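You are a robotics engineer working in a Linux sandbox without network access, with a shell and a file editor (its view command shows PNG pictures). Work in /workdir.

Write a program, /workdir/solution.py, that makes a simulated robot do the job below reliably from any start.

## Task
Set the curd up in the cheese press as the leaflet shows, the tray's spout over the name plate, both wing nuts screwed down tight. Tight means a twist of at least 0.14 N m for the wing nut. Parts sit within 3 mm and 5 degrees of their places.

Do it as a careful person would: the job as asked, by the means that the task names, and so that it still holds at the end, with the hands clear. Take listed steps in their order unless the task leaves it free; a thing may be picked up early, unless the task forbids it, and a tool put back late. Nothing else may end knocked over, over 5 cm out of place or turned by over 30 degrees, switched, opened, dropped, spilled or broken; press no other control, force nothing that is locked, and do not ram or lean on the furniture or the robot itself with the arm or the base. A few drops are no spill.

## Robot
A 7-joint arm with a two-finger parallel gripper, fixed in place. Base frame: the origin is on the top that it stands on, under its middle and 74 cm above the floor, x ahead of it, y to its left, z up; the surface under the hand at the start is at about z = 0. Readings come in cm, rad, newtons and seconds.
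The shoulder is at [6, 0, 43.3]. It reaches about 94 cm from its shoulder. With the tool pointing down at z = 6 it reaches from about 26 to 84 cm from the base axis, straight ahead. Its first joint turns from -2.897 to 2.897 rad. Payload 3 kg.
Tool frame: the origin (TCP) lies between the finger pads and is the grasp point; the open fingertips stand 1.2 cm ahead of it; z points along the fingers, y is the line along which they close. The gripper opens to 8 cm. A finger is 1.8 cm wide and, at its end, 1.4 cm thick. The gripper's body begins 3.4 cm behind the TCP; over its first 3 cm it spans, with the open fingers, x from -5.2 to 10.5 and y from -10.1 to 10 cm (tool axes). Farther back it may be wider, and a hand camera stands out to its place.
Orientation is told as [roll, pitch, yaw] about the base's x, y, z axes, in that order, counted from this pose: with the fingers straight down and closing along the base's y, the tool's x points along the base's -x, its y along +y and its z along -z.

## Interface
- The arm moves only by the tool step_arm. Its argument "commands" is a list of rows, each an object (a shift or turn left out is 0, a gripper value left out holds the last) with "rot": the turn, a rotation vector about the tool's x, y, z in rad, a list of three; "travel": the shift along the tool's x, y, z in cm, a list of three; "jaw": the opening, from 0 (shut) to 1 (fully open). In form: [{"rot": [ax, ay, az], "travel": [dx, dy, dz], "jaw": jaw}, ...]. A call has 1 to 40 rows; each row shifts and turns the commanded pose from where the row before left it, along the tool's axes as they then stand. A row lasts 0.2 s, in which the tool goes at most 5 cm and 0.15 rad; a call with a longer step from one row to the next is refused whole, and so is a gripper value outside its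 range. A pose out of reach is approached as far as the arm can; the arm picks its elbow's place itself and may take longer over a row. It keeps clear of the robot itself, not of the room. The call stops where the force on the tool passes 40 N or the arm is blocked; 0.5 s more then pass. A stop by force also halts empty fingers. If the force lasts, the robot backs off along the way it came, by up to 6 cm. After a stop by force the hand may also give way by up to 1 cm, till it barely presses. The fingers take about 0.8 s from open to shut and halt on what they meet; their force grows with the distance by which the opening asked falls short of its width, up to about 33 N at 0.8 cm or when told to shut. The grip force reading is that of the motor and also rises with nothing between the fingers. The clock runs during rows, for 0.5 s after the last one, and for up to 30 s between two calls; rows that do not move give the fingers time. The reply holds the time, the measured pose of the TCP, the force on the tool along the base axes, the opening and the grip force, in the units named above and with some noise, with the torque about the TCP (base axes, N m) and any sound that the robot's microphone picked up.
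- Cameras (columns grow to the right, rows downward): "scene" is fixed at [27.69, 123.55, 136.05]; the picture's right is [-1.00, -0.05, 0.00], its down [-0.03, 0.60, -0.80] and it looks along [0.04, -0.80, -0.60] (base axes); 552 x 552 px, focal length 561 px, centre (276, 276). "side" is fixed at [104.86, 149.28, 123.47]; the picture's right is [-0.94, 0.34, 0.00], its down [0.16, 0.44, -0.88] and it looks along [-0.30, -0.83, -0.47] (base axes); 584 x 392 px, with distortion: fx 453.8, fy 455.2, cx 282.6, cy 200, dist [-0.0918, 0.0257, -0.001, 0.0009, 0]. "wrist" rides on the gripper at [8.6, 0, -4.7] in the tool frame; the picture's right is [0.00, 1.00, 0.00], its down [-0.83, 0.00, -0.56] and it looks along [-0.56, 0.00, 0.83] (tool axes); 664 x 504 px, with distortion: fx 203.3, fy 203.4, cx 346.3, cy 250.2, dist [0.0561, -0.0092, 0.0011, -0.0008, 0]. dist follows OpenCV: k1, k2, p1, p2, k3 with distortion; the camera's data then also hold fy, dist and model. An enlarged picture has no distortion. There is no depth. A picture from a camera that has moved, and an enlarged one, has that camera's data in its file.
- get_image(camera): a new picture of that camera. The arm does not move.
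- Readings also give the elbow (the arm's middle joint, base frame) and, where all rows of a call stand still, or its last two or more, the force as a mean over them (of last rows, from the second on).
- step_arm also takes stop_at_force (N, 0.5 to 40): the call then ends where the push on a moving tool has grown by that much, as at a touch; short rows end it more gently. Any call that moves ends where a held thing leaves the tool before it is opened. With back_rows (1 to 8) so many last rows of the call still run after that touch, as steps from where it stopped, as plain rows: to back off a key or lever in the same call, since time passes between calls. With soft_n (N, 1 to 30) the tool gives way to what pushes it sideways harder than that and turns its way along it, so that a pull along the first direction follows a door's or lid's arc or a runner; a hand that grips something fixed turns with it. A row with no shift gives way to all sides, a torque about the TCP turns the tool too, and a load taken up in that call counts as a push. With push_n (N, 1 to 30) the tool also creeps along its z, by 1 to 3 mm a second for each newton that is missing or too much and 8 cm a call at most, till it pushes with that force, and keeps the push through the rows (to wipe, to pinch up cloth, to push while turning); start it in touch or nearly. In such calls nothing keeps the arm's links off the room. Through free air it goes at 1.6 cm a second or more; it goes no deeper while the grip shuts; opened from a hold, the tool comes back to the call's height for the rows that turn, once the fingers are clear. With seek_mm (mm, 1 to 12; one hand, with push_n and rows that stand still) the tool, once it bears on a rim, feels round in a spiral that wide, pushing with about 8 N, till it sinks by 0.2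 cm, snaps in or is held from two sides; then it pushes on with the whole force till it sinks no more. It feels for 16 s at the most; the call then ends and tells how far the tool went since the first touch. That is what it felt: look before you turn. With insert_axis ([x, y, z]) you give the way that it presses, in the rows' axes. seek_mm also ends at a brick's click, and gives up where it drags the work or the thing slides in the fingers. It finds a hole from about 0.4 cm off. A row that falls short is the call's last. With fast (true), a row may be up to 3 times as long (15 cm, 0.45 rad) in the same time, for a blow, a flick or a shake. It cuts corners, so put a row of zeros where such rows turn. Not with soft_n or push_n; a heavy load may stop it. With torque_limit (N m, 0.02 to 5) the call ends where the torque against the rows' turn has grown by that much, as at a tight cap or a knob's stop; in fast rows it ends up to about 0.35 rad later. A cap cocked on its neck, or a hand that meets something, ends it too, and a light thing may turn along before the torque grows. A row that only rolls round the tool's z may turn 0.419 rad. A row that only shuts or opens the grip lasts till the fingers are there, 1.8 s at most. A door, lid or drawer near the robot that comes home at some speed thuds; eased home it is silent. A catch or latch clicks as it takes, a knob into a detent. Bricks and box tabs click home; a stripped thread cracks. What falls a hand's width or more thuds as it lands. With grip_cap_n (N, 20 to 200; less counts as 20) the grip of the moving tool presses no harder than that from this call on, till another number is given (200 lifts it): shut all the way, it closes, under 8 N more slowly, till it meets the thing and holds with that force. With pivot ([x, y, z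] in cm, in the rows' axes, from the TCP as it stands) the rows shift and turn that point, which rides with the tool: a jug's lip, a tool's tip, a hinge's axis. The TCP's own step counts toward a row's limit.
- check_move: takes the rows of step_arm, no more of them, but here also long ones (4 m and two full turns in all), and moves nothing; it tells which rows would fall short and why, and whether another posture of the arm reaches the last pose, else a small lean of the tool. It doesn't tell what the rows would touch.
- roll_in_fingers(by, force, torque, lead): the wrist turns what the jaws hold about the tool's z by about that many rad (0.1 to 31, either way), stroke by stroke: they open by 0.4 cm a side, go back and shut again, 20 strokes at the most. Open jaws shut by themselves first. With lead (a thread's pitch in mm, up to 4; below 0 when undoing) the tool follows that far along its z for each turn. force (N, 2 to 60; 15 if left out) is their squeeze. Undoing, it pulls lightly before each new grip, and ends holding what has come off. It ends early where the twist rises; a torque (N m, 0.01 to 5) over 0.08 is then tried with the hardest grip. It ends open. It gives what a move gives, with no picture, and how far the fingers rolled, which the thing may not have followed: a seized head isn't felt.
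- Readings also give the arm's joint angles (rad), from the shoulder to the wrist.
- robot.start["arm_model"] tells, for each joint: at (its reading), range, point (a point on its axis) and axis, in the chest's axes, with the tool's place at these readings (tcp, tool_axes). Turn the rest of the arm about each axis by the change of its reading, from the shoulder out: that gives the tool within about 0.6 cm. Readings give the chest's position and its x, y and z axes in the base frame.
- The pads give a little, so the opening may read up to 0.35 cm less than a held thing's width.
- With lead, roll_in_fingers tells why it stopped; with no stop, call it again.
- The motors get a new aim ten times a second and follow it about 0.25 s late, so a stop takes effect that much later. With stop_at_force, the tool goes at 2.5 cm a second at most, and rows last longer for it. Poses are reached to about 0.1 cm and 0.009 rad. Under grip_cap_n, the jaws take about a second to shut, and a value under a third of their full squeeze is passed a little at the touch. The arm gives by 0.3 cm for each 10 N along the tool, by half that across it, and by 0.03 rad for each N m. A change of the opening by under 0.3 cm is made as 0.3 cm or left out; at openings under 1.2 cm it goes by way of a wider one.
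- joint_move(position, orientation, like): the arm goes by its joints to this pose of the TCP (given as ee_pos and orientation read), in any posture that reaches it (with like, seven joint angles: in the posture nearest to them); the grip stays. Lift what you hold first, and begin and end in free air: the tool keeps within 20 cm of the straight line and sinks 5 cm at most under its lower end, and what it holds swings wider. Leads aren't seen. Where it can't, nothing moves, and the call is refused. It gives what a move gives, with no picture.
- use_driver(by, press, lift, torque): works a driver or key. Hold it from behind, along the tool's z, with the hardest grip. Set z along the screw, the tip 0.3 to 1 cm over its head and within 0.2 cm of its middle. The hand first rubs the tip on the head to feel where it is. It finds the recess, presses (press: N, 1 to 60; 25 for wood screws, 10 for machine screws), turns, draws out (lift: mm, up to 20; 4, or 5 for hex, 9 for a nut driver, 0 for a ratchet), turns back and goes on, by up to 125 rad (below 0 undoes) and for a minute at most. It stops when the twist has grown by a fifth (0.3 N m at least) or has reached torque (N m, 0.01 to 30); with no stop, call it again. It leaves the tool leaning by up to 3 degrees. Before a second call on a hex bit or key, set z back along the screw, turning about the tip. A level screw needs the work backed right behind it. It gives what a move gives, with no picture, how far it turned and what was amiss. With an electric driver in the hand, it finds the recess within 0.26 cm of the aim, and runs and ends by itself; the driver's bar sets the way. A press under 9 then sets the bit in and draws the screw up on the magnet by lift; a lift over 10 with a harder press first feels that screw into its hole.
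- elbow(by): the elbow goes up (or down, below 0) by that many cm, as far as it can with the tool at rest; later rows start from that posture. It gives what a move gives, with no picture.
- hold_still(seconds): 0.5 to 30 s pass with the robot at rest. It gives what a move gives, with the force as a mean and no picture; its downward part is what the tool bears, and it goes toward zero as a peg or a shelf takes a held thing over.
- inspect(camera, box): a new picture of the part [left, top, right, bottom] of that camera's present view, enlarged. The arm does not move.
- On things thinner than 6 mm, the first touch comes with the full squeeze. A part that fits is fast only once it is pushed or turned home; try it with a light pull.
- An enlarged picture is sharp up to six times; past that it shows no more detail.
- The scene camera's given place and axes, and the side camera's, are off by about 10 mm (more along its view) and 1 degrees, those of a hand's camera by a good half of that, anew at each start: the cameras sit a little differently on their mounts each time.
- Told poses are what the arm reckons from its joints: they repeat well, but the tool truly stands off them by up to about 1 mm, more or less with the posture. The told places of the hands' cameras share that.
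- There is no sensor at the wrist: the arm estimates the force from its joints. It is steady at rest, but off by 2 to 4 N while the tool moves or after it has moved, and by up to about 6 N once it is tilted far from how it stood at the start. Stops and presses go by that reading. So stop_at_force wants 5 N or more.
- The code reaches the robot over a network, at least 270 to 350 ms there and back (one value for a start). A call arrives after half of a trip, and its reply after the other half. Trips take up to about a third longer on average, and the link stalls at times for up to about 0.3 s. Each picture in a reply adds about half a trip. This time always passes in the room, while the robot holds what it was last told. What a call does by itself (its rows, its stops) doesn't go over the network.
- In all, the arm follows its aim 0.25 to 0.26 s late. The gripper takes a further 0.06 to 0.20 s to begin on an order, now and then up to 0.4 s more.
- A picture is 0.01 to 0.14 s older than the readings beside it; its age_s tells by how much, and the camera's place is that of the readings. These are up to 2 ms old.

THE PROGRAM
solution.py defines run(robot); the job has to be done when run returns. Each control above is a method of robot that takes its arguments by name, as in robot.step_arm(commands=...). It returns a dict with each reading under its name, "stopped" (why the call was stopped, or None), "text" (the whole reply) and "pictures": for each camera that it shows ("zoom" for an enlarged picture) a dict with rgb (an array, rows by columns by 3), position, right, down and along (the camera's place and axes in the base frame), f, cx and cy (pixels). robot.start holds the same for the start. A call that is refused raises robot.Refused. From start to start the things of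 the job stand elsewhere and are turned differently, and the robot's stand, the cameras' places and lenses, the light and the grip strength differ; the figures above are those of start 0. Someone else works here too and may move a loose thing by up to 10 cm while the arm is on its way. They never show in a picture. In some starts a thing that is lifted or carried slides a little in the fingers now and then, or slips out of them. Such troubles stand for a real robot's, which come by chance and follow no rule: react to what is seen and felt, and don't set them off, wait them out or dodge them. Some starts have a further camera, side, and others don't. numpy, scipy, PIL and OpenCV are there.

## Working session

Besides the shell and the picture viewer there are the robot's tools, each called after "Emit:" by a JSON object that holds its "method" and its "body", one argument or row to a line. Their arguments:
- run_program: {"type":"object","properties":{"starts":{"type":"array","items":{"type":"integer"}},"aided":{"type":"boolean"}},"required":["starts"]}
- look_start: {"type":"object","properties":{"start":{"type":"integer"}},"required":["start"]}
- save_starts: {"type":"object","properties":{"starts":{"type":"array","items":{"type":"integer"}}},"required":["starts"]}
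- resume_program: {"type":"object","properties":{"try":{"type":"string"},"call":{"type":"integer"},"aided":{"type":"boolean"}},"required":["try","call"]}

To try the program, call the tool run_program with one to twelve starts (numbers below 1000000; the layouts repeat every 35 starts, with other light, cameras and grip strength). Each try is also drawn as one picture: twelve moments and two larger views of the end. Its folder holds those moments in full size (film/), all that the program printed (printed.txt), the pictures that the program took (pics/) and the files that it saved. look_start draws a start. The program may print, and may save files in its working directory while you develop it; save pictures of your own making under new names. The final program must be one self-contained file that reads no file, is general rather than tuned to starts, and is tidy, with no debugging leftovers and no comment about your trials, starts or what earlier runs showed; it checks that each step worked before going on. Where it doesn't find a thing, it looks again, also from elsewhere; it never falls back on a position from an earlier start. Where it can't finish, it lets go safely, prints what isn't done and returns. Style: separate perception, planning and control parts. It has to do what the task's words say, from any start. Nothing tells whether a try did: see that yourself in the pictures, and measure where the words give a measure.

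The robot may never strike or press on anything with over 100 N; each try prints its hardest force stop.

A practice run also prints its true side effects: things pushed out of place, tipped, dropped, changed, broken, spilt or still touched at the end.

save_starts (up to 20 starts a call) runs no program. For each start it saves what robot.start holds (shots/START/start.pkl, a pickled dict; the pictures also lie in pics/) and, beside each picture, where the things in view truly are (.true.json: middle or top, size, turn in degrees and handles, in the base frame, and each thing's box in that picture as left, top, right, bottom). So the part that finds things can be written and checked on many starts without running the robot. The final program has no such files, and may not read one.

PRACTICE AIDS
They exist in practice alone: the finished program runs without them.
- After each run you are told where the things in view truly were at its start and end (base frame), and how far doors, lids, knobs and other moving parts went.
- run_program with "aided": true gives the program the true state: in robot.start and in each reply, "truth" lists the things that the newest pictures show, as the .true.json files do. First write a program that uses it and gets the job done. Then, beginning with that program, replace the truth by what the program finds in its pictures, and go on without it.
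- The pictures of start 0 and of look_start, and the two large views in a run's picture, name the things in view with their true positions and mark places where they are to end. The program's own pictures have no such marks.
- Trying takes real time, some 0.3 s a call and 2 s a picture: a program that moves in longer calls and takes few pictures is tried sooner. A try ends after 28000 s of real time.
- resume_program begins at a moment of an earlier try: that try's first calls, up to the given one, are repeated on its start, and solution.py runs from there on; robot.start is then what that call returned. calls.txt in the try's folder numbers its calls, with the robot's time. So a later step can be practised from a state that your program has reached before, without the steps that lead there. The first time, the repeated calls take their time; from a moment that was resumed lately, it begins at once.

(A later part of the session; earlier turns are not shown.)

```bash
cd /workdir && cat src/d_search.py
```

```text
# ======================================================================================
# Perception: finding things
# ======================================================================================

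SLIDE, DIRECTIONS = 12, 8
SURE = 0.4


def grain(shape):
    """The step, in cm, by which a shape's outline is slid over a picture."""
    return float(np.clip(0.07 * shape.reach, 0.12, 0.5))


def edge_maps(patch):
    """How clearly each cell of a patch shows an edge across each of several directions."""
    gx, gy = (cv2.Sobel(patch, -1, 1 - k, k) / 4 for k in (0, 1))
    xx, xy, yy = ((a * b).sum(-1) for a, b in ((gx, gx), (gx, gy), (gy, gy)))
    a = (np.arange(DIRECTIONS, dtype=np.float32) * np.pi / DIRECTIONS)[:, None, None]
    across = np.sqrt(np.abs(xx * np.cos(a) ** 2 + xy * np.sin(2 * a) + yy * np.sin(a) ** 2))
    pure = np.maximum(across - 1.3 * np.roll(across, DIRECTIONS // 2, axis=0), 0)
    return np.array([cv2.GaussianBlur(p / (p + 0.08), (0, 0), 0.6) for p in pure])


def slide_outline(view, shape, rotations, middle, colours=None):
    """Slides a shape in each rotation over the picture round middle.

    Gives each rotation's best score, and the pixel at which the shape's middle then lies.
    """
    step = grain(shape) * view.pixels_per_cm(middle)
    half = int(2 * shape.reach / grain(shape)) + SLIDE
    size, centre = 2 * half + 1, view.project(middle)
    grid = centre + step * (np.dstack(np.meshgrid(np.arange(size), np.arange(size))) - half)
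    body = Body(shape, Pose(middle - shape.middle))
    maps = edge_maps(view.strips(body, grid, 0.55 * step)) * view.inside(grid)
    slides = np.array(list(itertools.product(range(-SLIDE, SLIDE + 1), repeat=2)))

    def cells(points):
        pixels = view.project((points - shape.middle) @ rotations.transpose(0, 2, 1) + middle)
        index = np.clip(np.round((pixels - centre) / step), SLIDE - half, half - SLIDE) + half
        return pixels, (index @ (1, size)).astype(np.int32)

    every = max(1, (len(shape.points) + len(shape.walls)) // 130)
    points, tangents, seen = shape.edges((view.eye.p - middle) @ rotations + shape.middle, every)
    pixels, index = cells(points)
    ahead = cells(points + 0.01 * tangents)[0] - pixels
    direction = np.round(np.arctan2(ahead[..., 0], -ahead[..., 1]) / np.pi * DIRECTIONS)
    index += (direction % DIRECTIONS).astype(np.int32) * size ** 2
    shifts = (slides @ (1, size)).astype(np.int32)
    scores = np.array([maps.take(i[s, None] + shifts).mean(0) for i, s in zip(index, seen)])
    if colours:
        patch = view.tint(colours, grid)
        scores *= [0.3 + patch.take(i[:, None] + shifts).mean(0) for i in cells(shape.filling)[1]]
    return scores.max(1), centre + step * slides[scores.argmax(1)]


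def peaks(image, radius, least):
    """The pixels (column, row) that top an image within radius, highest first."""
    size = 2 * int(radius) + 1
    tops = (image > least) & (image >= cv2.dilate(image, np.ones((size, size))))
    rows, columns = np.nonzero(tops)
    return np.c_[columns, rows][np.argsort(-image[rows, columns])]


def best(finds):
    """The first in rank of some (score, body) pairs."""
    return max(finds, key=lambda find: find[0], default=(0.0, None))


def refit(body, views, spans, leeway, screens=(), least_shown=0.7):
    """The best of several fits, one from each span, as (support, body)."""
    bodies = [fit(body, views, narrowing(span), leeway, screens) for span in spans]
    return best((support(b, views, screens, least_shown), b) for b in bodies)


def camera_mount(views):
    """(support, pose): where the camera truly sits on the hand, from each open finger."""
    H, b = np.eye(3) * 1e-3, np.zeros(3)
    for side, view in zip(SIDES, views):
        view.screens = []
        finger = open_fingers_shape([side])
        middle = view.tool(finger.middle)
        ray = view.ray(slide_outline(view, finger, view.tool.R[None], middle)[1][0])
        across = np.eye(3) - np.outer(ray, ray)
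        H, b = H + across, b + across @ (view.eye.p - middle)
    fingers = Body(open_fingers_shape(SIDES), views[0].tool.shifted(np.linalg.solve(H, b)))
    fingers = fit(fingers, views, [0.2, 0.12, 0.07, 0.04, 0.025, 0.02], slack(1, 1, 1, 1))
    return support(fingers, views), fingers.pose.inv() @ views[0].eye


def press_candidates(view):
    """Places where something green and large enough for the bed may lie on the table."""
    logs = view.logs(1.5)
    green = np.minimum(logs[..., 1] - logs[..., 0], logs[..., 1] - logs[..., 2] + 0.05) > 0.1
    grid = np.dstack(np.meshgrid(*[np.arange(-110.0, 111)] * 2, [BED_TOP]))
    top = sample(green.astype(np.float32), view.project(grid))
    top *= view.shows(grid.reshape(-1, 3)).reshape(top.shape)
    score = cv2.GaussianBlur(top, (0, 0), 4.5) - cv2.GaussianBlur(top, (0, 0), 13)
    places = [grid[row, column] for column, row in peaks(score, 8, 0.2)]
    return [p for p in places if np.linalg.norm(p[:2]) < 90]


def press_near(view, place, screens=()):
    """(support, body) for the press near a place, whichever way round it stands."""
    middle, rotations = np.r_[place[:2], PRESS.middle[2]], yaws(45, np.pi)
    scores, pixels = slide_outline(view, PRESS, rotations, middle)
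    starts = [Pose(view.on_level(pixels[k], middle[2]) - PRESS.middle, rotations[k])
              for k in np.argsort(-scores)[:2]]
    return best(refit(Body(PRESS, pose), [view], (1.2, 0.7), slack(2, 0.05, 0.1, 5), screens)
                for pose in starts)


def name_plate_sides(press, view):
    """How yellow the strip is along each long side of the bed, the -y side first."""
    strip = np.mgrid[-2.5:2.6:0.25, 6.4:7.0:0.05, 1.8:3.4:0.2].reshape(3, -1).T
    shares = []
    for side in SIDES:
        points = press.pose(strip * (1, side, 1))
        shares.append(view.tint(YELLOW, view.project(points)[None]).mean()
                      * view.shows(points, [press]).mean())
    return np.array(shares)


def find_leaflets(board, overview, views):
    """The leaflet that stands by the board, in a list that is empty if none is seen."""
    u, v = np.mgrid[-19:20:5.4, 0.06:1:0.17].reshape(2, -1)
    face = np.c_[u, 9.6 * v, 26.5 * v]
    beside = np.vstack([face[:6] - 4 * X, face[-6:] + 4 * X, face[::6] * X - 2 * Y])
    feet = board.pose(np.mgrid[-50:51:2.0, -40:41:2.0, 0:1].reshape(3, -1).T)
    feet = feet[board.distance(feet + 0.5 * Z) > 0]
    paper = cv2.GaussianBlur(overview.tint(PAPER, overview.grid(1)), (0, 0), 2)
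    guesses = []
    for R in yaws(48):
        inner, outer = (sample(paper, overview.project(feet[:, None] + p @ R.T)).mean(1)
                        for p in (face, beside))
        k = np.argmax(inner - outer)
        guesses.append((inner[k] - outer[k], Pose(feet[k], R)))
    guesses.sort(key=lambda guess: -guess[0])
    score, leaflet = best(refit(Body(LEAFLET, pose), [overview, *views], (3.0,),
                                slack(3, 0.1, 0.3, 8)) for _, pose in guesses[:4])
    return [leaflet] if score > 0.3 else []


def cloth_heights(relief, views, screens):
    """A generous mound wherever the views agree on a broad patch of yellow or green."""
    every = 4
    cells = np.moveaxis(np.indices(np.array(relief.heights.shape) // every), 0, -1) * every
    places = relief.places(cells + every / 2, 1.5)
    seen, coloured = np.zeros((2, *places.shape[:2]))
    for view in views:
        shown = view.shows(places.reshape(-1, 3), screens).reshape(seen.shape)
        seen += shown
        coloured += shown * (view.tint(YELLOW + GREEN, view.project(places)) > 0.15)
    patch = (coloured > 0.7 * seen).astype(np.uint8)
    for operation, size in ((cv2.MORPH_CLOSE, 3), (cv2.MORPH_OPEN, 17), (cv2.MORPH_DILATE, 3)):
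        disc = cv2.getStructuringElement(cv2.MORPH_ELLIPSE, (size, size))
        patch = cv2.morphologyEx(patch, operation, disc)
    inward = cv2.distanceTransform(patch, cv2.DIST_L2, 3) * every * relief.CELL
    return cv2.resize(np.minimum(2.0 * inward, 11), relief.heights.shape[::-1])


def circle_votes(view, kind, pixels, cell):
    """How clearly the circles of a kind show round each of a grid of pixels."""
    step = np.linalg.norm(np.median(np.diff(pixels, axis=0), axis=(0, 1)))
    maps = edge_maps(view.strips(Part(kind, Pose()), pixels, 0.5 * step))
    votes = 1.0
    for radius in kind.circles:
        ring = 0.0
        for k in range(2 * DIRECTIONS):
            a = k * np.pi / DIRECTIONS
            shift = np.round(radius / cell * np.array([np.sin(a), np.cos(a)])).astype(int)
            ring += np.roll(maps[k % DIRECTIONS], -shift, (0, 1)) / (2 * DIRECTIONS)
        votes = votes * ring
    return votes ** (1 / len(kind.circles))


def sightings(kind, view, scene):
    """(strength, place) for the spots in a view that look most like a part of this kind."""
    size = min(kind.shape.reach, 1.5 if kind is CROSSBAR_KIND else 3.0)
    cell = max(0.13, max(kind.circles) / 16 if kind.circles else size / 7)
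    rim = view.on_level(np.array([(0, 0), (0, 1), (1, 0), (1, 1)]) * view.size, 2.0)[:, :2]
    low, high = view.eye.p[:2] + np.clip([rim.min(0), rim.max(0)] - view.eye.p[:2], -50, 50)
    pixels = view.project(np.dstack(np.meshgrid(np.arange(low[0], high[0], cell),
                                                np.arange(low[1], high[1], cell), [2.0])))
    tint = view.tint(kind.colours, pixels) * view.inside(pixels)
    inner, outer = (cv2.GaussianBlur(tint, (0, 0), share * size / cell) for share in (0.5, 1.3))
    strength = inner - outer
    if kind.circles:
        strength = circle_votes(view, kind, pixels, cell) * np.minimum(3 * inner, 1)
    found = []
    for column, row in peaks(strength.astype(np.float32), size / cell, 0.04)[:25]:
        pixel = pixels[row, column]
        place = scene.ground.landing(view.eye.p, view.ray(pixel), min(kind.shape.middle[2], 1.0))
        if scene.may_hold_part(place) and view.shows(place[None], scene.fixtures)[0]:
            level = scene.ground.under(place) + kind.shape.middle[2]
            found.append((strength[row, column], view.on_level(pixel, level)))
    return found[:4]


def likeness(part, views, screens, least_shown=0.7):
    """How well the views bear out both the edges and the colour of a part."""
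    tints = [0.0]
    for view in views:
        points = part.pose(part.shape.filling)
        points = points[view.shows(points, screens)]
        if len(points) > 5:
            tints.append(view.tint(part.kind.colours, view.project(points)[None]).mean())
    rise = abs(part.pose.axis[2]) if part.kind.reversible else part.pose.axis[2]
    return (support(part, views, screens, least_shown) * min(1.0, 0.2 + 2.5 * max(tints))
            * (0.75 if rise < np.cos(part.kind.usual_lean * DEG) else 1.0))


def resting(kind, rotation, view, pixel, middle, ground):
    """The part, turned so, that lies on the ground near middle and shows at a pixel."""
    corners = (kind.shape.corners - kind.shape.middle) @ rotation.T
    for _ in range(2):
        level = (ground.under(middle + 0.85 * corners) - corners[:, 2]).max()
        middle = view.on_level(pixel, np.clip(level, middle[2] - 1.5, middle[2] + 1.5))
    return Part(kind, Pose(middle - rotation @ kind.shape.middle, rotation))


def laid_flat(part, ground):
    """The part set exactly upright or on its side on level ground, if it nearly lies so."""
    axis = part.pose.axis
    flat = unit(axis * (1, 1, 0)) if abs(axis[2]) < 0.5 else np.sign(axis[2]) * Z
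    if angle(axis, flat) > 16 * DEG:
        return None
    part = part.turned(swing(axis, flat))
    low = part.corners[part.corners[:, 2] < part.corners[:, 2].min() + 0.3]
    levels = ground.under(low.mean(0) + 0.5 * (low - low.mean(0)))
    sink = part.corners[:, 2].min() - levels.max()
    if abs(sink) > 0.7 or np.mean(levels > levels.max() - 0.2) < 0.45:
        return None
    return part.placed(part.pose.shifted(-sink * Z))


def sharpened(part, views, ground, screens, span):
    """(likeness, part) after a fit; lying flat is taken where it fits about as well."""
    part = fit(part, views, narrowing(span), slack(1, 0.3, 10, 10), screens)
    score, flat = likeness(part, views, screens), laid_flat(part, ground)
    if flat:
        tilt = 0.1 if abs(flat.pose.axis[2]) > 0.5 else 1.0
        flat = fit(flat, views, narrowing(0.6 * span), slack(1, 0.02, tilt, 10), screens)
        flat_score = likeness(flat, views, screens)
        if flat_score > 0.9 * score:
            return max(score, flat_score), flat
    return score, part


def locate(kind, place, views, ground, screens, thorough=False):
    """(likeness, part) for the part of this kind that fits best near a place."""
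    def margin(view):
        return min(*view.project(place), *view.size - view.project(place))

    def fits_from(view, middle):
        scores, pixels = slide_outline(view, kind.shape, kind.attitudes, middle, kind.colours)
        level = kind.attitudes[:, 2, 2] > 0.999
        return fits([resting(kind, kind.attitudes[k], view, pixels[k], middle, ground)
                     for k in {*np.argsort(-scores)[:3], np.argmax(scores * level)}])

    def fits(starts):
        return [sharpened(part, views, ground, screens, 2 * grain(kind.shape)) for part in starts]

    views = sorted((v for v in views if v.shows(place[None], screens)[0]), key=margin)[:-3:-1]
    found = fits_from(views[0], place) if views else []
    score, part = best(found)
    if score < 0.5 * SURE:
        return score, part
    if thorough or score < 1.4 * SURE:
        found += fits_from(views[-1], part.middle)
        part = best(found)[1]
    if kind.turns == 1:
        found += fits(part.placed(part.pose @ Pose(R=R)) for R in yaws(4)[1:])
    elif thorough:
        found += fits(part.turned(turn(R[0] * 10 * DEG)) for R in yaws(4))
    return best(found)


def find_parts(kind, count, views, scene, taken):
    """Up to count parts of a kind, the likeliest first, away from the bodies taken."""
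    def apart(place, bodies):
        return all(body.distance(place) > 0.3 and np.linalg.norm(body.middle - place) > 1.5
                   for body in bodies)

    spots = sorted((spot for view in views for spot in sightings(kind, view, scene)),
                   key=lambda spot: -spot[0])
    found, tried = [], []
    for _, place in spots:
        sure = [part for score, part in found if score > 1.3 * SURE]
        if len(sure) >= count or len(tried) > count + 7:
            break
        if apart(place, taken + sure) and all(np.linalg.norm((place - p)[:2]) > 5 * grain(kind.shape)
                                              for p in tried):
            tried.append(place)
            score, part = locate(kind, place, views, scene.ground, scene.screens)
            if score > 0.6 * SURE and scene.may_hold_part(part.middle):
                found.append((score * scene.trust_in(part), part))
    parts = []
    for _, part in sorted(found, key=lambda find: -find[0]):
        if apart(part.middle, taken + parts):
            parts.append(part)
    return parts[:count]


def in_hand(expected, view):
    """(support, part) for a held part, which may have slid or swung between the pads."""
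    axes = view.tool.R
    leeway = slack_along(axes, (0.15, 0.04, 0.1), (1.5, 4, 1.5))
    score, part = refit(expected, [view], (0.35, 0.15), leeway, least_shown=0.3)
    if score > 0.6:
        return score, part
    slid = [expected.placed(expected.pose.shifted(-drop * Z)).turned(turn(axes[:, 1] * a * DEG))
            for drop in (0, 0.4, 0.8, 1.3) for a in (0, -12, 12, -28, 28)]
    other_score, other = best(refit(start, [view], (0.4,), leeway, least_shown=0.3)
                              for start in slid)
    return (other_score, other) if other_score > 1.15 * score else (score, part)


class Scene:
    """What is known to stand where. Seated parts are kept in the press's axes."""

    def __init__(self, press):
        self.press, self.board = press, Body(BOARD, press.pose)
        self.stand, self.leaflets = Body(ROBOT_STAND, Pose()), []
        self.cloth = Relief(press.pose)
        self.loose, self.seated, self.false_leads = [], {}, []
        self.update()

    def update(self):
        """Builds the reliefs anew: of what parts may lie on, and of that with the leaflet."""
        self.ground = Relief(self.board.pose).with_bodies([self.board, self.press, *self.stack])
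        self.standing = self.ground.with_bodies(self.leaflets)

    @property
    def stack(self):
        return [Part(step.kind, self.press.pose @ pose) for step, pose in self.seated.items()]

    @property
    def fixtures(self):
        return [self.stand, *self.leaflets]

    @property
    def screens(self):
        return [self.press, *self.fixtures, *self.stack]

    def others(self, part):
        """The loose parts but for the one that lies where this part does."""
        return [p for p in self.loose
                if p.kind is not part.kind or np.linalg.norm(p.middle - part.middle) > 1.5]

    def everything(self):
        return self.standing.with_bodies([self.stand, *self.loose], self.cloth.heights)

    def may_hold_part(self, place):
        return bool((np.abs(self.board.pose.local(place)[:2]) < (56, 42)).all() and place[2] < 20
                    and self.standing.under(place) < self.ground.under(place) + 2
                    and self.cloth.under(place) < 5)

    def trust_in(self, part):
        """Halved for each time that a closer look found no such part there."""
        return 0.5 ** sum(lead.kind is part.kind and np.linalg.norm(lead.middle - part.middle) < 2
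                          for lead in self.false_leads)

    def note_surroundings(self, overview, views):
        if views:
            self.board = refit(self.board, views, (1.0, 0.3), slack(0.5, 0.02, 0.05, 1))[1]
        self.leaflets = find_leaflets(self.board, overview, views) or self.leaflets
        self.cloth = Relief(self.board.pose)
        self.cloth.heights[:] = cloth_heights(self.cloth, [overview, *views], self.screens)
        self.update()

    def note_loose_parts(self, views):
        wanted = collections.Counter(s.kind for s in LEAFLET_STEPS if s not in self.seated)
        self.loose = []
        for kind, count in wanted.items():
            self.loose += find_parts(kind, count, views, self, self.loose + self.stack)
```

```bash
cd /workdir && cat src/f_plan.py
```

```text
# ======================================================================================
# Planning: where to look from, how to take a part and where to put it
# ======================================================================================

HAND_POINTS = surface_points(hand_solids(), 1.1)
FINGER_POINTS = surface_points(finger_solids(0.0)[3:], 0.45)
EASY = 6.0


def finger_points(opening):
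    right = FINGER_POINTS + Y * opening / 2
    return np.vstack([right, right * (1, -1, 1)])


def carried(poses, points):
    """The points, given in the tool's axes, at each of the tool's poses."""
    places, frames = np.array([p.p for p in poses]), np.array([p.R for p in poses])
    return points @ frames.transpose(0, 2, 1) + places[:, None]


def crowding(room):
    """The cost of having only so many cm of room."""
    return np.where(room > 0.1, 0.3 / np.clip(room, 0.1, 1.5) - 0.2, np.inf)


def alike(part):
    """Poses at which the part would look the same; round parts are taken by steps."""
    pose = part.pose
    if not part.kind.turns and abs(pose.axis[2]) < 0.9999:
        level = unit(np.cross(Z, pose.axis))
        pose = Pose(pose.p, np.array([np.cross(level, pose.axis), level, pose.axis]).T)
    ends = [pose] + [pose @ Pose(2 * part.shape.middle, turn(Y * np.pi))] * part.kind.reversible
    return [end @ Pose(R=R) for end in ends for R in yaws(part.kind.turns or 24)]


def pinches(part):
    """Grips that suit a part just as it lies, for when none of its own can be had."""
    points = part.pose(surface_points(part.shape.solids, 0.07 * part.shape.reach)) - part.middle
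    found = []
    for heading, tilt, roll in itertools.product(range(0, 360, 15), (-25, 0, 25, 45), (-15, 0, 15)):
        R = tool_axes(heading * DEG, tilt * DEG) @ turn(X * roll * DEG)
        local = points @ R
        for x, depth in itertools.product((-0.7, 0, 0.7), (0.4, 0.8, 1.2, 1.6)):
            q = local + (x, 0, depth)
            inset = np.minimum(0.85 - np.abs(q[:, 0]), np.minimum(q[:, 2] + 0.45, 1.15 - q[:, 2]))
            touched, firm = q[inset > 0], q[inset > 0.2]
            if len(firm) < 8:
                continue
            ends = [firm[s * firm[:, 1] > (s * firm[:, 1]).max() - 0.1].mean(0) for s in SIDES]
            width, skew = np.ptp(touched[:, 1]), angle(ends[1] - ends[0], Y)
            edgy = width - np.ptp(firm[:, 1])
            centre = (touched[:, 1].max() + touched[:, 1].min()) / 2
            passing = np.abs(q[np.abs(q[:, 0]) < 1.1, 1] - centre).max() - width / 2
            if 0.3 < width < 7.4 and skew < 0.4 and edgy < 0.3 and passing < 0.45:
                tool = Pose(part.middle - R @ (x, -centre, depth), R)
                found.append(Grip(part.pose.inv() @ tool, width,
                                  3 * skew + 3 * edgy + abs(x) + depth, False))
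    return found


def seat_of(step, press):
    return press.pose @ Pose([step.side * POST_X, 0, step.kind.seat])


@dataclasses.dataclass
class Choice:
    """A pose for the tool with its cost, and the pose that the part then has."""
    cost: float = np.inf
    tool: Pose = None
    part: Pose = None
    grip: Grip = None


@dataclasses.dataclass
class Transfer:
    """A way to take a part and put it down: on its seat, or on the board to be taken anew."""
    cost: float = np.inf
    pick: Choice = None
    put: Choice = None
    to_seat: bool = False


def cheapest(choices, further_cost, limit=np.inf):
    """The choice that costs least once further_cost is added, if any costs under limit."""
    choices, found = sorted(choices, key=lambda choice: choice.cost), Choice()
    for k in range(0, len(choices), 48):
        batch = [c for c in choices[k:k + 48] if c.cost < min(limit, found.cost - 0.15)]
        if not batch:
            break
        for choice, extra in zip(batch, further_cost([c.tool for c in batch])):
            if choice.cost + extra < min(limit, found.cost):
                found = dataclasses.replace(choice, cost=choice.cost + extra)
    return found


def summed(*costs):
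    """A cost of poses that asks each later cost only for the poses still possible."""
    def total(poses):
        sums = np.zeros(len(poses))
        for cost in costs:
            possible = np.flatnonzero(np.isfinite(sums))
            if len(possible):
                sums[possible] += cost([poses[i] for i in possible])
        return sums
    return total


class Planner:
    def __init__(self, kinematics, scene):
        self.kinematics, self.scene = kinematics, scene
        self.unreached = []

    def posture_cost(self, poses):
        joints, cost = self.kinematics.solve(poses)
        balls = self.kinematics.link_balls(joints)
        room = np.min([balls[..., 2] - self.scene.ground.under(balls).clip(0, 5)]
                      + [body.distance(balls) for body in [self.scene.press, *self.scene.leaflets]],
                      axis=(0, 2))
        for other in self.unreached:
            apart = np.abs([p.twist_from(other) for p in poses]) / (2, 2, 2, 0.2, 0.2, 0.2)
            cost[apart.max(1) < 1] = np.inf
        return cost + crowding(0.5 * (room - LINK_RADIUS - 0.5))

    def way_out(self, tool):
        """Straight up within the fingers' plane; along the fingers where the stand overhangs."""
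        column = tool(finger_points(6.0))[:, None] + np.arange(0, 12, 3)[:, None] * Z
        if self.scene.stand.distance(column).min() < 0.7:
            return -tool.axis
        return unit(Z - tool.R[:, 1] * tool.R[2, 1])

    def hand_cost(self, bodies, held=()):
        """The cost of tool poses among some bodies, for fingers that close round what is held."""
        scene = self.scene
        for_fingers = scene.standing.with_bodies(bodies)
        for_hand = for_fingers.with_bodies([scene.stand, *held])

        def cost(opening, width):
            def fingers(poses):
                points = carried(poses, finger_points(opening))
                shut = for_fingers.gaps(carried(poses, finger_points(width)))[0]
                room = np.minimum(for_fingers.clearance(points), scene.stand.distance(points).min(1))
                return crowding(room * (shut > 0.03)) + in_cloth(points)

            def hand(poses):
                points = carried(poses, HAND_POINTS)
                return crowding(for_hand.clearance(points) - 0.35) + in_cloth(points)

            return summed(fingers, hand, self.posture_cost)

        def in_cloth(points):
            return (scene.cloth.under(points) - points[..., 2]).max(1).clip(0) ** 2

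        return cost

    def viewpoint(self, points, distance, now, slant=0.0, earlier=(), towards=None):
        """A tool pose from which the camera sees the points, slant away from straight down.

        Its line of sight differs from the earlier ones, and is near towards if that is given.
        """
        target, choices = points.mean(0), []
        azimuth = self.kinematics.polar(Pose(target))[0]
        for yaw, tilt, aside in itertools.product(range(-90, 181, 30), (-15, 0, 12, 24), (8, 20, 32)):
            R = tool_axes(azimuth + yaw * DEG, tilt * DEG)
            sight = R @ turn(Y * -aside * DEG) @ Z
            cost = (4 * (angle(sight, -Z) - slant) ** 2
                    + sum(4 * max(0, 0.7 - angle(sight, other)) for other in earlier)
                    + (0 if towards is None else 6 * angle(sight, towards) ** 2)
                    + 0.12 * np.linalg.norm(rotvec(R @ now.R.T)))
            for scale in (1.0, 1.25, 1.6):
                place = target - scale * distance * sight - R @ CAMERA_IN_TOOL.p
                choices.append(Choice(cost + 1.5 * (scale - 1), Pose(place, R)))
        relief = self.scene.everything()
        hand = np.vstack([HAND_POINTS[::2], finger_points(FULL_OPENING)[::2]])
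        screens = [body for body in self.scene.screens + self.scene.loose
                   if np.linalg.norm(body.middle - target) > 2]

        def room(poses):
            return np.where(relief.gaps(carried(poses, hand))[-1] > 2.5, 0, np.inf)

        def hidden(poses):
            eyes = np.repeat(carried(poses, CAMERA_IN_TOOL.p[None]), len(points), 1).reshape(-1, 3)
            covered = [body.hides(np.tile(points, (len(poses), 1)), eyes) for body in screens]
            return 4 * np.any(covered, axis=0).reshape(len(poses), -1).mean(1)

        return cheapest(choices, summed(room, hidden, self.posture_cost)).tool

    def route(self, start, end, opening, held=None):
        """The lowest arch from start to end that keeps clear of everything."""
        points = np.vstack([HAND_POINTS[::2], finger_points(opening)[::3]]
                           + ([held.pose(held.shape.skin)] if held else []))
        relief = self.scene.everything()
        for height in np.arange(min(start.p[2], end.p[2]), 48, 2.5):
            poses = arched(self.kinematics, start, end, height)
            fine = [p for a, b in zip([start] + poses, poses) for p in straight(a, b, 1.5, 0.12)]
            aside = [p for p in fine
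                     if all(np.abs(p.twist_from(q)) @ (1, 1, 0, 10, 10, 10) > 0.6
                            for q in (start, end))]
            if all((relief.gaps(carried(aside[k:k + 20], points))[-1] > 1.0).all()
                   for k in range(0, len(aside), 20)):
                break
        return poses

    def insertion(self, step, grip, cost=None, limit=np.inf):
        """The best pose in which to let a part go over its seat."""
        kind, seat = step.kind, seat_of(step, self.scene.press)
        cost = cost or self.hand_cost(self.scene.loose)
        count = kind.turns if kind in (TRAY_KIND, CROSSBAR_KIND) else 24
        choices = [Choice(1.2 * drop, pose @ grip.tool, pose, grip)
                   for drop in {0, kind.drop / 2, kind.drop} for R in yaws(count)
                   for pose in [seat @ Pose(drop * Z, R)]]
        return cheapest(choices, cost(grip.release, grip.width), limit)

    def free_spots(self, part, relief):
        """Some places on the board with room for the part, the roomiest and handiest first."""
        spots = self.scene.board.pose(np.mgrid[-30:31:2.0, -16:13:2.0, BOARD_TOP:2].reshape(3, -1).T)
        radii = np.arange(0.0, 13, 0.75)
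        rise = relief.under(spots[:, None, None] + radii[:, None, None] * yaws(32)[:, 0]) - BOARD_TOP
        flat, free = (np.where(blocked.any(2), radii[:, None].T, 13).min(1)
                      for blocked in (np.abs(rise) > 0.2, rise > 0.2))
        radius = np.linalg.norm(spots[:, :2] - self.kinematics.shoulder[:2], axis=1)
        merit = (free + np.minimum(flat, 5) - 0.25 * np.abs(radius - 47)
                 - 0.04 * np.linalg.norm(spots - part.middle, axis=1))
        long = part.kind is CROSSBAR_KIND
        chosen = []
        for k in np.argsort(-merit):
            if (flat[k] > (2 if long else min(part.shape.reach, 6) + 0.7)
                    and all(np.linalg.norm(spots[k] - other) > 5 for other in chosen)):
                chosen.append(spots[k])
        return chosen[:12 if long else 4]

    def putting_aside(self, part, bodies):
        """A planner of where to let a part go on the board: upright, or in some attitude."""
        relief = self.scene.standing.with_bodies([self.scene.stand, *bodies])
        spots, cost = self.free_spots(part, relief), self.hand_cost(bodies)
        outline = part.shape.skin[::3] * 1.05

        def attitudes_for(grip):
            closing, most = grip.tool.R[:, 1], part.kind.settles * DEG
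            for base in (np.eye(3), swing(closing, unit(closing * (1, 1, 0)))):
                for lean in np.unique(np.linspace(-most, most, 9)):
                    R = turn(base @ closing * lean) @ base
                    if angle(R[:, 2], Z) <= most + 0.01:
                        yield 1.5 * (angle(R[:, 2], Z) / max(most, 0.1)) ** 2, R

        def plan(grip, attitude=None, limit=np.inf):
            choices = []
            for price, R in attitudes_for(grip) if attitude is None else [(0.0, attitude)]:
                if (R @ grip.tool.R)[2, 2] > -0.6 or price > limit:
                    continue
                height = 0.06 - (part.shape.corners @ R[2]).min()
                poses = [Pose(spot + height * Z, yaw) @ Pose(R=R) for spot in spots
                         for yaw in self.scene.board.pose.R @ yaws(12)]
                levels = relief.under(carried(poses, outline)) if poses else []
                choices += [Choice(price + 0.1 * (k // 12), pose @ grip.tool, pose, grip)
                            for k, (pose, level) in enumerate(zip(poses, levels))
                            if level.max() < BOARD_TOP + 0.2 and level.mean() > 0.9 * BOARD_TOP]
            return cheapest(choices, cost(grip.release, grip.width), limit)

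        return plan

    def best_transfer(self, part, grips, poses, putting, limit=np.inf):
        """The transfer with the grip that serves both taking and putting best."""
        options = []
        for grip in grips:
            frames = [(pose, pose.R @ grip.tool.R) for pose in poses]
            choices = [Choice(grip.cost + 0.6 * (1 + R[2, 2]) + 5 * R[2, 1] ** 2,
                              pose @ grip.tool, pose, grip)
                       for pose, R in frames if R[2, 2] < -0.55 and abs(R[2, 1]) < 0.45]
            options += [choices] * bool(choices)
        cost, found = self.hand_cost(self.scene.others(part), [part]), Transfer()
        for choices in sorted(options, key=lambda choices: min(c.cost for c in choices)):
            grip, room = choices[0].grip, min(limit, found.cost - 0.2)
            pick = cheapest(choices, cost(grip.opening, grip.width), room)
            put = putting(pick, room - pick.cost) if pick.tool else Choice()
            if put.tool:
                found = Transfer(pick.cost + put.cost, pick, put)
        return found

    def direct(self, part, step):
        cost = self.hand_cost(self.scene.others(part))
        found = self.best_transfer(part, [g for g in part.kind.grips if g.final], alike(part),
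                                   lambda pick, limit: self.insertion(step, pick.grip, cost, limit))
        return dataclasses.replace(found, to_seat=True)

    def relocation(self, part, limit=np.inf, avoid=()):
        """The transfer that brings a part to a free spot: upright if it can, else as it lies."""
        plan = self.putting_aside(part, self.scene.others(part) + list(avoid))

        def as_it_lies(pick, most):
            return plan(pick.grip, pick.part.R, most)

        found = self.best_transfer(part, part.kind.grips, alike(part),
                                   lambda pick, most: plan(pick.grip, None, most), limit)
        if found.cost > EASY:
            laid = self.best_transfer(part, part.kind.grips, alike(part), as_it_lies,
                                      min(limit, found.cost) - 3.5)
            found = laid if laid.pick else found
        if not found.pick and limit == np.inf:
            found = self.best_transfer(part, pinches(part), [part.pose], as_it_lies)
        return found

    def transfer(self, part, step):
        """How to take a part: straight to its seat, or first to a spot where it lies better."""
        direct = self.direct(part, step)
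        if direct.cost < EASY:
            return direct
        moved = self.relocation(part, direct.cost - 3)
        return moved if moved.pick else direct

    def shut_in_later(self, part, step):
        """The parts still to be seated before this one, if they would bar the way to it."""
        before = [Part(s.kind, seat_of(s, self.scene.press))
                  for s in LEAFLET_STEPS[:LEAFLET_STEPS.index(step)] if s not in self.scene.seated]
        if np.abs(self.scene.press.pose.local(part.middle)[:2] / (22, 17)).max() > 1 or not before:
            return []
        later = Planner(self.kinematics, copy.copy(self.scene))
        gone = {body.kind for body in before} - {part.kind}
        later.scene.loose = [p for p in self.scene.loose if p.kind not in gone]
        later.scene.standing = self.scene.standing.with_bodies(before)
        taken = later.best_transfer(part, part.kind.grips, alike(part),
                                    lambda pick, most: Choice(0.0, pick.tool), EASY)
        return [] if taken.pick else before
```

```bash
cd /workdir && cat src/g_control.py src/h_job.py
```

```text
# ======================================================================================
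# Control: moving the arm and taking pictures
# ======================================================================================

CREEP, GENTLE = 0.14, 0.45
MAX_ROWS = 40


class Setback(Exception):
    """Something went otherwise than planned, and the step has to be begun anew."""


class GiveUp(Exception):
    """The job cannot be finished."""


class Arm:
    def __init__(self, robot):
        self.robot = robot
        self.lens = robot.start["pictures"]["wrist"]
        self.mount = CAMERA_IN_TOOL
        self._read(robot.start)

    def _read(self, reply):
        lean = Rotation.from_euler("xyz", reply["orientation"]).as_matrix()
        self.tool = Pose(reply["ee_pos"], lean @ FINGERS_DOWN)
        self.width, self.joints = reply["width"], np.array(reply["joint angles"])
        self.force, self.torque = np.array(reply["contact_force"]), np.array(reply["ft_torque"])
        return reply.get("stopped")

    def rows(self, poses, step=4.5):
        rows, here = [], self.tool
        for pose in poses:
            for there in straight(here, pose, step, 0.14):
                rows.append({"rot": rotvec(here.R.T @ there.R).tolist(),
                             "travel": here.local(there.p).tolist()})
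                here = there
        return rows

    def send(self, rows, **options):
        """Runs the rows; tells why the arm stopped, if it did."""
        for batch in np.array_split(rows, -(-len(rows) // MAX_ROWS)):
            stopped = self._read(self.robot.step_arm(commands=list(batch), **options))
            if stopped:
                return stopped
        return None

    def follow(self, poses, step=4.5, **options):
        return self.send(self.rows(poses, step), **options)

    def miss(self, pose):
        """How far the tool is off a pose, with a turn counted by what it does 8 cm away."""
        twist = pose.twist_from(self.tool)
        return max(np.linalg.norm(twist[:3]), 8 * np.linalg.norm(twist[3:]))

    def settle(self, pose, within=0.045):
        for _ in range(4):
            if self.miss(pose) < within:
                break
            if self.follow([pose], 2.0):
                raise Setback("the hand met something")

    def feel(self, pose, step, force):
        """Moves straight to a pose; tells whether a touch ended the move."""
        return self.follow([pose], step, stop_at_force=force)

    def reaches(self, poses):
        reply = self.robot.check_move(commands=self.rows(poses, 12.0)[:MAX_ROWS])
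        return "short" not in reply["text"].split(":", 1)[-1]

    def joint_move(self, pose, like):
        lean = Rotation.from_matrix(pose.R @ FINGERS_DOWN).as_euler("xyz")
        try:
            self._read(self.robot.joint_move(position=pose.p.tolist(), orientation=lean.tolist(),
                                             like=like.tolist()))
        except self.robot.Refused as refusal:
            raise Setback("the arm could not change its posture") from refusal

    def set_jaws(self, width):
        self.send([{"jaw": float(np.clip(width / FULL_OPENING, 0, 1))}, {}])

    def view(self, points=None, most=6.0):
        """A picture of the hand's camera, enlarged to the points if there are any."""
        if points is None:
            picture = self.robot.get_image(camera="wrist")["pictures"]["wrist"]
        else:
            whole = View(self.lens, np.zeros(3), self.width)
            whole.eye = self.tool @ self.mount
            pixels = whole.project(points).clip(0, whole.size)
            low, high = pixels.min(0), pixels.max(0)
            size = whole.size / np.clip(min(whole.size / np.maximum(high - low, 1)), 1, most)
            corner = np.clip((low + high - size) / 2, 0, whole.size - size)
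            frame = [float(v) for v in (*corner, *(corner + size))]
            picture = self.robot.inspect(camera="wrist", box=frame)["pictures"]["zoom"]
        return View(picture, self.tool.p, self.width, self.mount)


def around(place, radius):
    return place + radius * np.vstack([np.eye(3), -np.eye(3)])


def padded(body, margin):
    """The body's corners, moved out from its middle by a margin."""
    return body.corners + margin * unit(body.corners - body.middle)


class Rover:
    """Takes the hand about the scene, clear of what is known to stand there, and looks."""

    def __init__(self, robot):
        self.arm, self.kinematics = Arm(robot), Kinematics(robot.start)
        self.scene = self.planner = self.held = None
        self.grey = np.zeros(3)

    def travel(self, target):
        if target is None:
            raise Setback("no free pose was found for the hand")
        arm = self.arm
        for attempt in range(3):
            if arm.follow(self.planner.route(arm.tool, target, arm.width, self.held)):
                raise Setback("the hand was stopped on its way")
            if arm.miss(target) < 0.5:
                return
            if attempt == 1:
                self.renew_posture(target)
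        self.planner.unreached.append(target)
        raise Setback("the arm fell short of a pose")

    def renew_posture(self, target):
        """High over everything, brings the joints to a posture that suits the target."""
        polar = self.kinematics.polar(target)
        high = self.kinematics.from_polar(np.r_[polar[0], 46, 44, polar[3], 0, 0])
        self.arm.follow([self.kinematics.within_span(
            self.arm.tool.shifted(Z * max(0, 44 - self.arm.tool.p[2])), *WRIST_SPAN)])
        if self.arm.tool.p[2] > 35:
            self.arm.joint_move(high, self.kinematics.solve([high])[0][0])

    def look(self, points=None, most=6.0):
        view = self.arm.view(points, most)
        if self.scene:
            screens = self.scene.screens + self.scene.loose
            if self.held:
                screens.append(self.held.placed(view.tool @ self.held.pose))
            view.balance(self.scene.board, screens, self.grey)
            self.grey = view.grey
        return view

    def look_from(self, points, distance, frame=None, **wishes):
        """Goes to a viewpoint for the points and takes a picture of them, or of a frame."""
        self.travel(self.planner.viewpoint(points, distance, self.arm.tool, **wishes))
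        return self.look(points if frame is None else frame)

    def overview(self, azimuth):
        radial = turn(Z * azimuth)[:, 0]
        pose = Pose(np.r_[self.kinematics.shoulder[:2], 48] + 43 * radial,
                    tool_axes(azimuth, 15 * DEG))
        if self.scene:
            self.travel(pose)
        else:
            self.arm.follow(arched(self.kinematics, self.arm.tool, pose, 40))
        return self.look()

    def calibrate(self):
        self.arm.set_jaws(FULL_OPENING)
        views = [self.look(self.arm.tool([(0.3, side * 4.9, 0.1)]), 5.5) for side in SIDES]
        score, mount = camera_mount(views)
        if score > 0.6:
            self.arm.mount = mount
        return score > 0.6

    def find_press(self):
        """Looks round for the press, and sets the scene up by it."""
        ahead, calibrated = self.kinematics.polar(self.arm.tool)[0], False
        for aside in (0, 35, -35, 70, -70, 15):
            overview = self.overview(np.clip(ahead + aside * DEG, -2.2, 2.2))
            calibrated = calibrated or self.calibrate()
            score, press = best(press_near(overview, place) for place in press_candidates(overview))
            if press:
                score, press = press_near(self.look(padded(press, 5)), press.pose.p)
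            if score > SURE and calibrated:
                break
        else:
            raise GiveUp("the press was not found")
        if press.pose.local(np.zeros(3))[1] > 0:
            press = press.turned(turn(Z * np.pi))
        overview.eye = overview.tool @ self.arm.mount
        self.set_scene(press, overview)
        self.check_name_plate(overview)
        return overview

    def set_scene(self, press, overview):
        self.scene = Scene(press)
        self.planner = Planner(self.kinematics, self.scene)
        overview.balance(self.scene.board, self.scene.screens, self.grey)
        self.grey = overview.grey
        self.scene.note_surroundings(overview, [])

    def check_name_plate(self, overview):
        """Makes sure of the side on which the name plate is, and turns the scene if need be."""
        press, yellow = self.scene.press, np.zeros(2)
        for side, slant in itertools.product(SIDES, (0.5,)):
            sight = unit(press.pose.R @ (0, -side * np.tan(slant), -1))
            view = self.look_from(press.pose([(x, 0, z) for x in (-12, 12) for z in (2, 18)]), 30,
                                  padded(press, 3), slant=slant, towards=sight)
            score, press = refit(press, [view], (0.6, 0.25), slack(1, 0.05, 0.1, 3))
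            yellow = np.maximum(yellow, name_plate_sides(press, view))
            if abs(yellow[0] - yellow[1]) > 0.08:
                break
        if yellow[1] > yellow[0]:
            self.set_scene(press.turned(turn(Z * np.pi)), overview)
        else:
            self.scene.press = press

    def measure_press(self):
        """Fixes the press's pose from two sides; seeks it afresh if it has been moved."""
        scene, views, sights = self.scene, [], []
        points = scene.press.pose([(x, y, 5) for x in (-8, 8) for y in (-6, 6)])
        for _ in range(2):
            views.append(self.look_from(points, 27, padded(scene.press, 2.5), slant=0.35,
                                        earlier=sights))
            sights.append(unit(points.mean(0) - views[-1].eye.p))
        leeway = slack(1, 0.05, 0.1, 3)
        score, press = refit(scene.press, views, (0.8, 0.4, 0.15), leeway, scene.stack, 0.4)
        if score < 0.35:
            view = self.look_from(points, 40, padded(scene.press, 12))
            score, press = best(press_near(view, place) for place in press_candidates(view))
            if score < 0.3:
                raise Setback("the press is not where it was")
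            if press.pose.R[:, 0] @ scene.press.pose.R[:, 0] < 0:
                press = press.turned(turn(Z * np.pi))
        scene.press = press
        scene.update()

    def survey(self, overview=None, spread=1.0, slant=0.0):
        """Pictures the board and the table round it tile by tile, and notes what lies there."""
        scene, views = self.scene, []
        for x, y in ((-26, -14), (-26, 10), (0, 10), (26, 10), (26, -14), (0, -14)):
            centre = np.array([x * spread, y * spread, 1])
            inner, frame = (scene.board.pose([centre + (a * wide, b * 0.88 * wide, 0)
                                              for a in SIDES for b in SIDES])
                            for wide in (8, 17 * spread))
            try:
                views.append(self.look_from(inner, 38, frame, slant=slant))
            except Setback as setback:
                print("A tile was left out:", setback)
        if overview:
            scene.note_surroundings(overview, views)
        scene.note_loose_parts(views)

    def examine(self, rough):
        """A close look from two sides at a part noted earlier: (the part, the views)."""
        scene, kind = self.scene, rough.kind
        screens = scene.screens + scene.others(rough)
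        part, views, sights = rough, [], []
        for _ in range(3):
            views.append(self.look_from(
                around(part.middle + 0.3 * Z, min(0.5 * kind.shape.reach, 0.6 * kind.shape.middle[2])),
                15 + 1.3 * kind.shape.reach, padded(part, 2.0), slant=0.45, earlier=sights))
            sights.append(unit(part.middle - views[-1].eye.p))
            score, found = locate(kind, part.middle, views[-2:], scene.ground, screens, len(views) > 1)
            if score < 0.5 * SURE:
                break
            part = found
            if len(views) > 1 and min(likeness(part, [v], screens) for v in views[-2:]) > 0.9 * SURE:
                scene.loose = scene.others(rough) + [part]
                return part, views[-2:]
        scene.false_leads.append(rough)
        scene.loose = scene.others(rough)
        raise Setback(f"the {kind.name} is not where it was noted")


# ======================================================================================
# Control: handling the parts
# ======================================================================================

HOVER_GAP = 2.2
NUDGES = [(0, 0), (0, 0), (0.17, 0), (-0.17, 0), (0, 0.17), (0, -0.17), (0.33, 0), (-0.33, 0)]


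class Handler(Rover):
    def hover_over(self, part, tool, opening):
        """The pose from which the fingers go straight to a grip, with their tips over the part."""
        out = self.planner.way_out(tool)
        depth = (part.corners @ out).max() - (tool(finger_points(opening)) @ out).min()
        return self.kinematics.within_span(tool.shifted(out * max(depth + 2, 4)), 0, FULL_STRETCH)

    def pick_up(self, kind, pick, views):
        """Takes a part as planned; tells False if a last look showed it lying otherwise."""
        arm, scene, grip = self.arm, self.scene, pick.grip
        part = Part(kind, pick.part)
        others = scene.others(part)
        hover = self.hover_over(part, pick.tool, grip.opening)
        arm.set_jaws(grip.opening)
        self.travel(hover)
        if not arm.reaches([pick.tool]):
            self.planner.unreached.append(pick.tool)
            return False
        view, screens = self.look(padded(part, 1.5)), scene.screens + others
        seen = sharpened(part, [view, *views], scene.ground, screens, 0.25)[1]
        if likeness(seen, [view], screens, 0.4) < 0.6 * SURE:
            raise Setback(f"the {part.kind.name} has gone from under the hand")
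        shift = (seen.pose @ grip.tool).twist_from(pick.tool)
        if abs(shift[2]) > 0.25 or np.linalg.norm(shift[:2]) > 0.5 or angle(seen.pose.axis,
                                                                            part.pose.axis) > 0.14:
            scene.loose = others + [seen]
            views.append(view)
            return False
        shift *= (1, 1, 0, 0, 0, 1)
        tool, hover = pick.tool.nudged(shift), hover.nudged(shift)
        arm.settle(hover, 0.1)
        out = unit(hover.p - tool.p)
        touched = arm.feel(tool.shifted(0.6 * out), GENTLE, 7) or arm.feel(tool, CREEP, 6)
        if touched and (arm.tool.p - tool.p) @ out > 0.3:
            arm.follow([hover], 1.0)
            self.planner.unreached.append(pick.tool)
            raise Setback(f"the fingers met something on their way to the {part.kind.name}")
        arm.set_jaws(grip.width - part.kind.squeeze)
        if not -0.45 < arm.width - grip.width < 0.35:
            arm.set_jaws(grip.opening)
            arm.follow([hover], 1.0)
            raise Setback(f"the fingers did not close on the {part.kind.name} as they should")
        scene.loose, self.held = others, part.placed(grip.tool.inv())
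        self.grip_width = arm.width
        if arm.follow([tool.shifted(out), hover], 1.0):
            raise Setback(f"the {part.kind.name} was not lifted")
        self.look_in_hand()
        return True

    def still_holds(self):
        if self.held and self.arm.width < max(0.08, 0.6 * self.grip_width):
            self.held = None
        return self.held is not None

    def look_in_hand(self, beside=np.zeros((0, 3))):
        """Notes how the held part sits between the pads now, and gives the view."""
        if not self.still_holds():
            raise Setback("the part has slipped from the fingers")
        expected = self.held.placed(self.arm.tool @ self.held.pose)
        view = self.look(np.vstack([padded(expected, 1.0), beside]))
        score, part = in_hand(expected.placed(view.tool @ self.held.pose), view)
        if score > 0.3:
            self.held = part.placed(view.tool.inv() @ part.pose)
        elif self.held.kind.squeeze < 1:
            self.held = None
            raise Setback("the part is not seen in the fingers")
        return view

    @property
    def grip(self):
        return Grip(self.held.pose.inv(), self.arm.width, 0.0, True)

    def let_go(self, grip):
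        """Opens the fingers and draws them away; gives the part as it was when let go."""
        arm = self.arm
        part = self.held.placed(arm.tool @ self.held.pose)
        arm.set_jaws(grip.release)
        self.held = None
        arm.follow([self.hover_over(part, arm.tool, grip.release)], 1.2)
        return part

    def put_aside(self, upright, avoid=()):
        """Sets the held part down on a free spot of the board."""
        arm, grip = self.arm, self.grip
        part = self.held.placed(arm.tool @ self.held.pose)
        plan = self.planner.putting_aside(part, self.scene.loose + list(avoid))
        put = plan(grip) if upright else Choice()
        put = put if put.tool else plan(grip, part.pose.R)
        self.travel(put.tool and put.tool.shifted(3 * Z))
        self.look_in_hand()
        lowest = (put.tool @ self.held.pose)(part.shape.corners)[:, 2].min()
        tool = put.tool.shifted(Z * max(BOARD_TOP + 0.06 - lowest, -0.1))
        arm.feel(tool.shifted(0.7 * Z), GENTLE, 6) or arm.feel(tool, CREEP, 6)
        part = self.let_go(grip)
        self.scene.loose.append(part)
        return part

    def guide_for(self, step):
        """The body by which a step's part is lined up, and how far a fit may move it."""
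        scene = self.scene
        if step.side:
            tip = scene.press.pose @ Pose([step.side * POST_X, 0, POST_TOP])
            return Body(POST_TIP, tip), slack(0.2, 0.015, 0.1, 1)
        below = {FOLLOWER_KIND: MOULD_KIND, BLOCK_KIND: FOLLOWER_KIND}.get(step.kind)
        if below:
            return next(p for p in scene.stack if p.kind is below), slack(0.2, 0.03, 0.3, 1)
        return scene.press, slack(0.1, 0.02, 0.05, 0.4)

    def sight_seat(self, step):
        """With the part in hand over its seat, measures both; gives the seat's pose."""
        guide, leeway = self.guide_for(step)
        seat = seat_of(step, self.scene.press)
        view = self.look_in_hand(padded(guide, 0.7) if guide.shape is not POST_TIP
                                 else around(guide.pose.p - 0.7 * Z, 1.3))
        screens = [self.held.placed(view.tool @ self.held.pose)] + [
            body for body in self.scene.stack if body.shape is not guide.shape]
        score, seen = refit(guide, [view], (0.5, 0.25, 0.12), leeway, screens, 0.15)
        if score < 0.2:
            raise Setback("the seat is not seen where it was")
        if guide.shape is PRESS:
            self.scene.press = seen
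            return seat_of(step, seen)
        return Pose(np.r_[seen.pose.p[:2], seat.p[2]], seat.R)

    def squared_to(self, seat):
        """The tool's pose that has the held part upright on a seat, turned as little as may be."""
        kind, R = self.held.kind, self.arm.tool.R @ self.held.pose.R
        if kind in (TRAY_KIND, CROSSBAR_KIND):
            R = max(seat.R @ yaws(kind.turns), key=lambda other: np.sum(other * R))
        return Pose(seat.p, swing(R[:, 2], Z) @ R) @ self.held.pose.inv()

    def insert(self, step):
        """Brings the held part down its guide onto its seat, and lets it go."""
        arm, kind = self.arm, step.kind
        put = self.planner.insertion(step, self.grip)
        if not put.tool:
            raise Setback(f"the {kind.name} cannot be seated as it sits in the fingers")
        entry, drop = kind.entry - kind.seat, put.part.p[2] - kind.seat
        self.travel(put.tool.shifted(Z * (entry + HOVER_GAP - drop)))
        for nudge in NUDGES:
            tool = self.squared_to(self.sight_seat(step))
            hover = tool.shifted(Z * (entry + HOVER_GAP))
            if arm.miss(hover) > 0.3:
                arm.settle(hover, 0.1)
                tool = self.squared_to(self.sight_seat(step))
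            across = unit(tool.R[:, 1] * (1, 1, 0))
            tool = tool.shifted(nudge[0] * np.cross(Z, across) + nudge[1] * across)
            if self.lower(tool, entry, drop):
                return self.let_go(self.grip)
            arm.follow([arm.tool.shifted(Z * (hover.p[2] - arm.tool.p[2]))], 1.0)
        raise Setback(f"the {kind.name} does not go onto its seat")

    def lower(self, tool, entry, drop):
        """Lowers the hand to drop over a pose, past a guide's entry; tells if it got there."""
        arm = self.arm

        def at(height):
            return tool.shifted(height * Z)

        touched = arm.feel(at(entry + 0.5), GENTLE, 6)
        if not touched:
            arm.settle(at(entry + 0.5))
        if not touched and entry - drop > 1.3:
            touched = (arm.feel(at(entry - 0.5), CREEP, 6)
                       or arm.feel(at(drop + 0.6), GENTLE, 10))
        touched = touched or arm.feel(at(drop + 0.04), CREEP, 6)
        if not self.still_holds():
            raise Setback("the part has slipped from the fingers")
        height = arm.tool.p[2] - tool.p[2]
        return height < drop + 0.2 or (self.held.kind is not MOULD_KIND
                                       and height < min(entry - 0.6, drop + 0.7))

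    def check_seat(self, step, part):
        """Looks whether a part that was let go sits in its place, and notes it as seated."""
        scene, kind = self.scene, step.kind
        seat = seat_of(step, scene.press)
        ideal = part.placed(Pose(np.r_[part.pose.p[:2], kind.seat],
                                 swing(part.pose.axis, Z) @ part.pose.R))
        views, sights = [], []
        for _ in range(2):
            views.append(self.look_from(
                around(ideal.middle + kind.shape.middle[2] * Z, 0.4), 12 + 1.2 * kind.shape.reach,
                padded(ideal, 1.0), slant=0.5, earlier=sights))
            sights.append(unit(ideal.middle - views[-1].eye.p))
        score, seen = best(refit(ideal.placed(ideal.pose.shifted(rise * Z)), views, (0.3, 0.12),
                                 slack(0.3, 0.2, 3, 3), scene.screens, 0.2) for rise in (0, 0.3))
        off = seen.pose.p - seat.p
        print(f"  seat check {kind.name}: {score:.2f} off {np.round(off, 2)} tilt {angle(seen.pose.axis, Z) / DEG:.1f}")
        if (score < 0.25 or np.linalg.norm(off[:2]) > 0.45 or not -0.6 < off[2] < 0.25
                or angle(seen.pose.axis, Z) > 7 * DEG):
            raise Setback(f"the {kind.name} does not sit in its place")
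        scene.seated[step] = scene.press.pose.inv() @ Pose(
            np.r_[seen.pose.p[:2], kind.seat], swing(seen.pose.axis, Z) @ seen.pose.R)
        scene.update()
```

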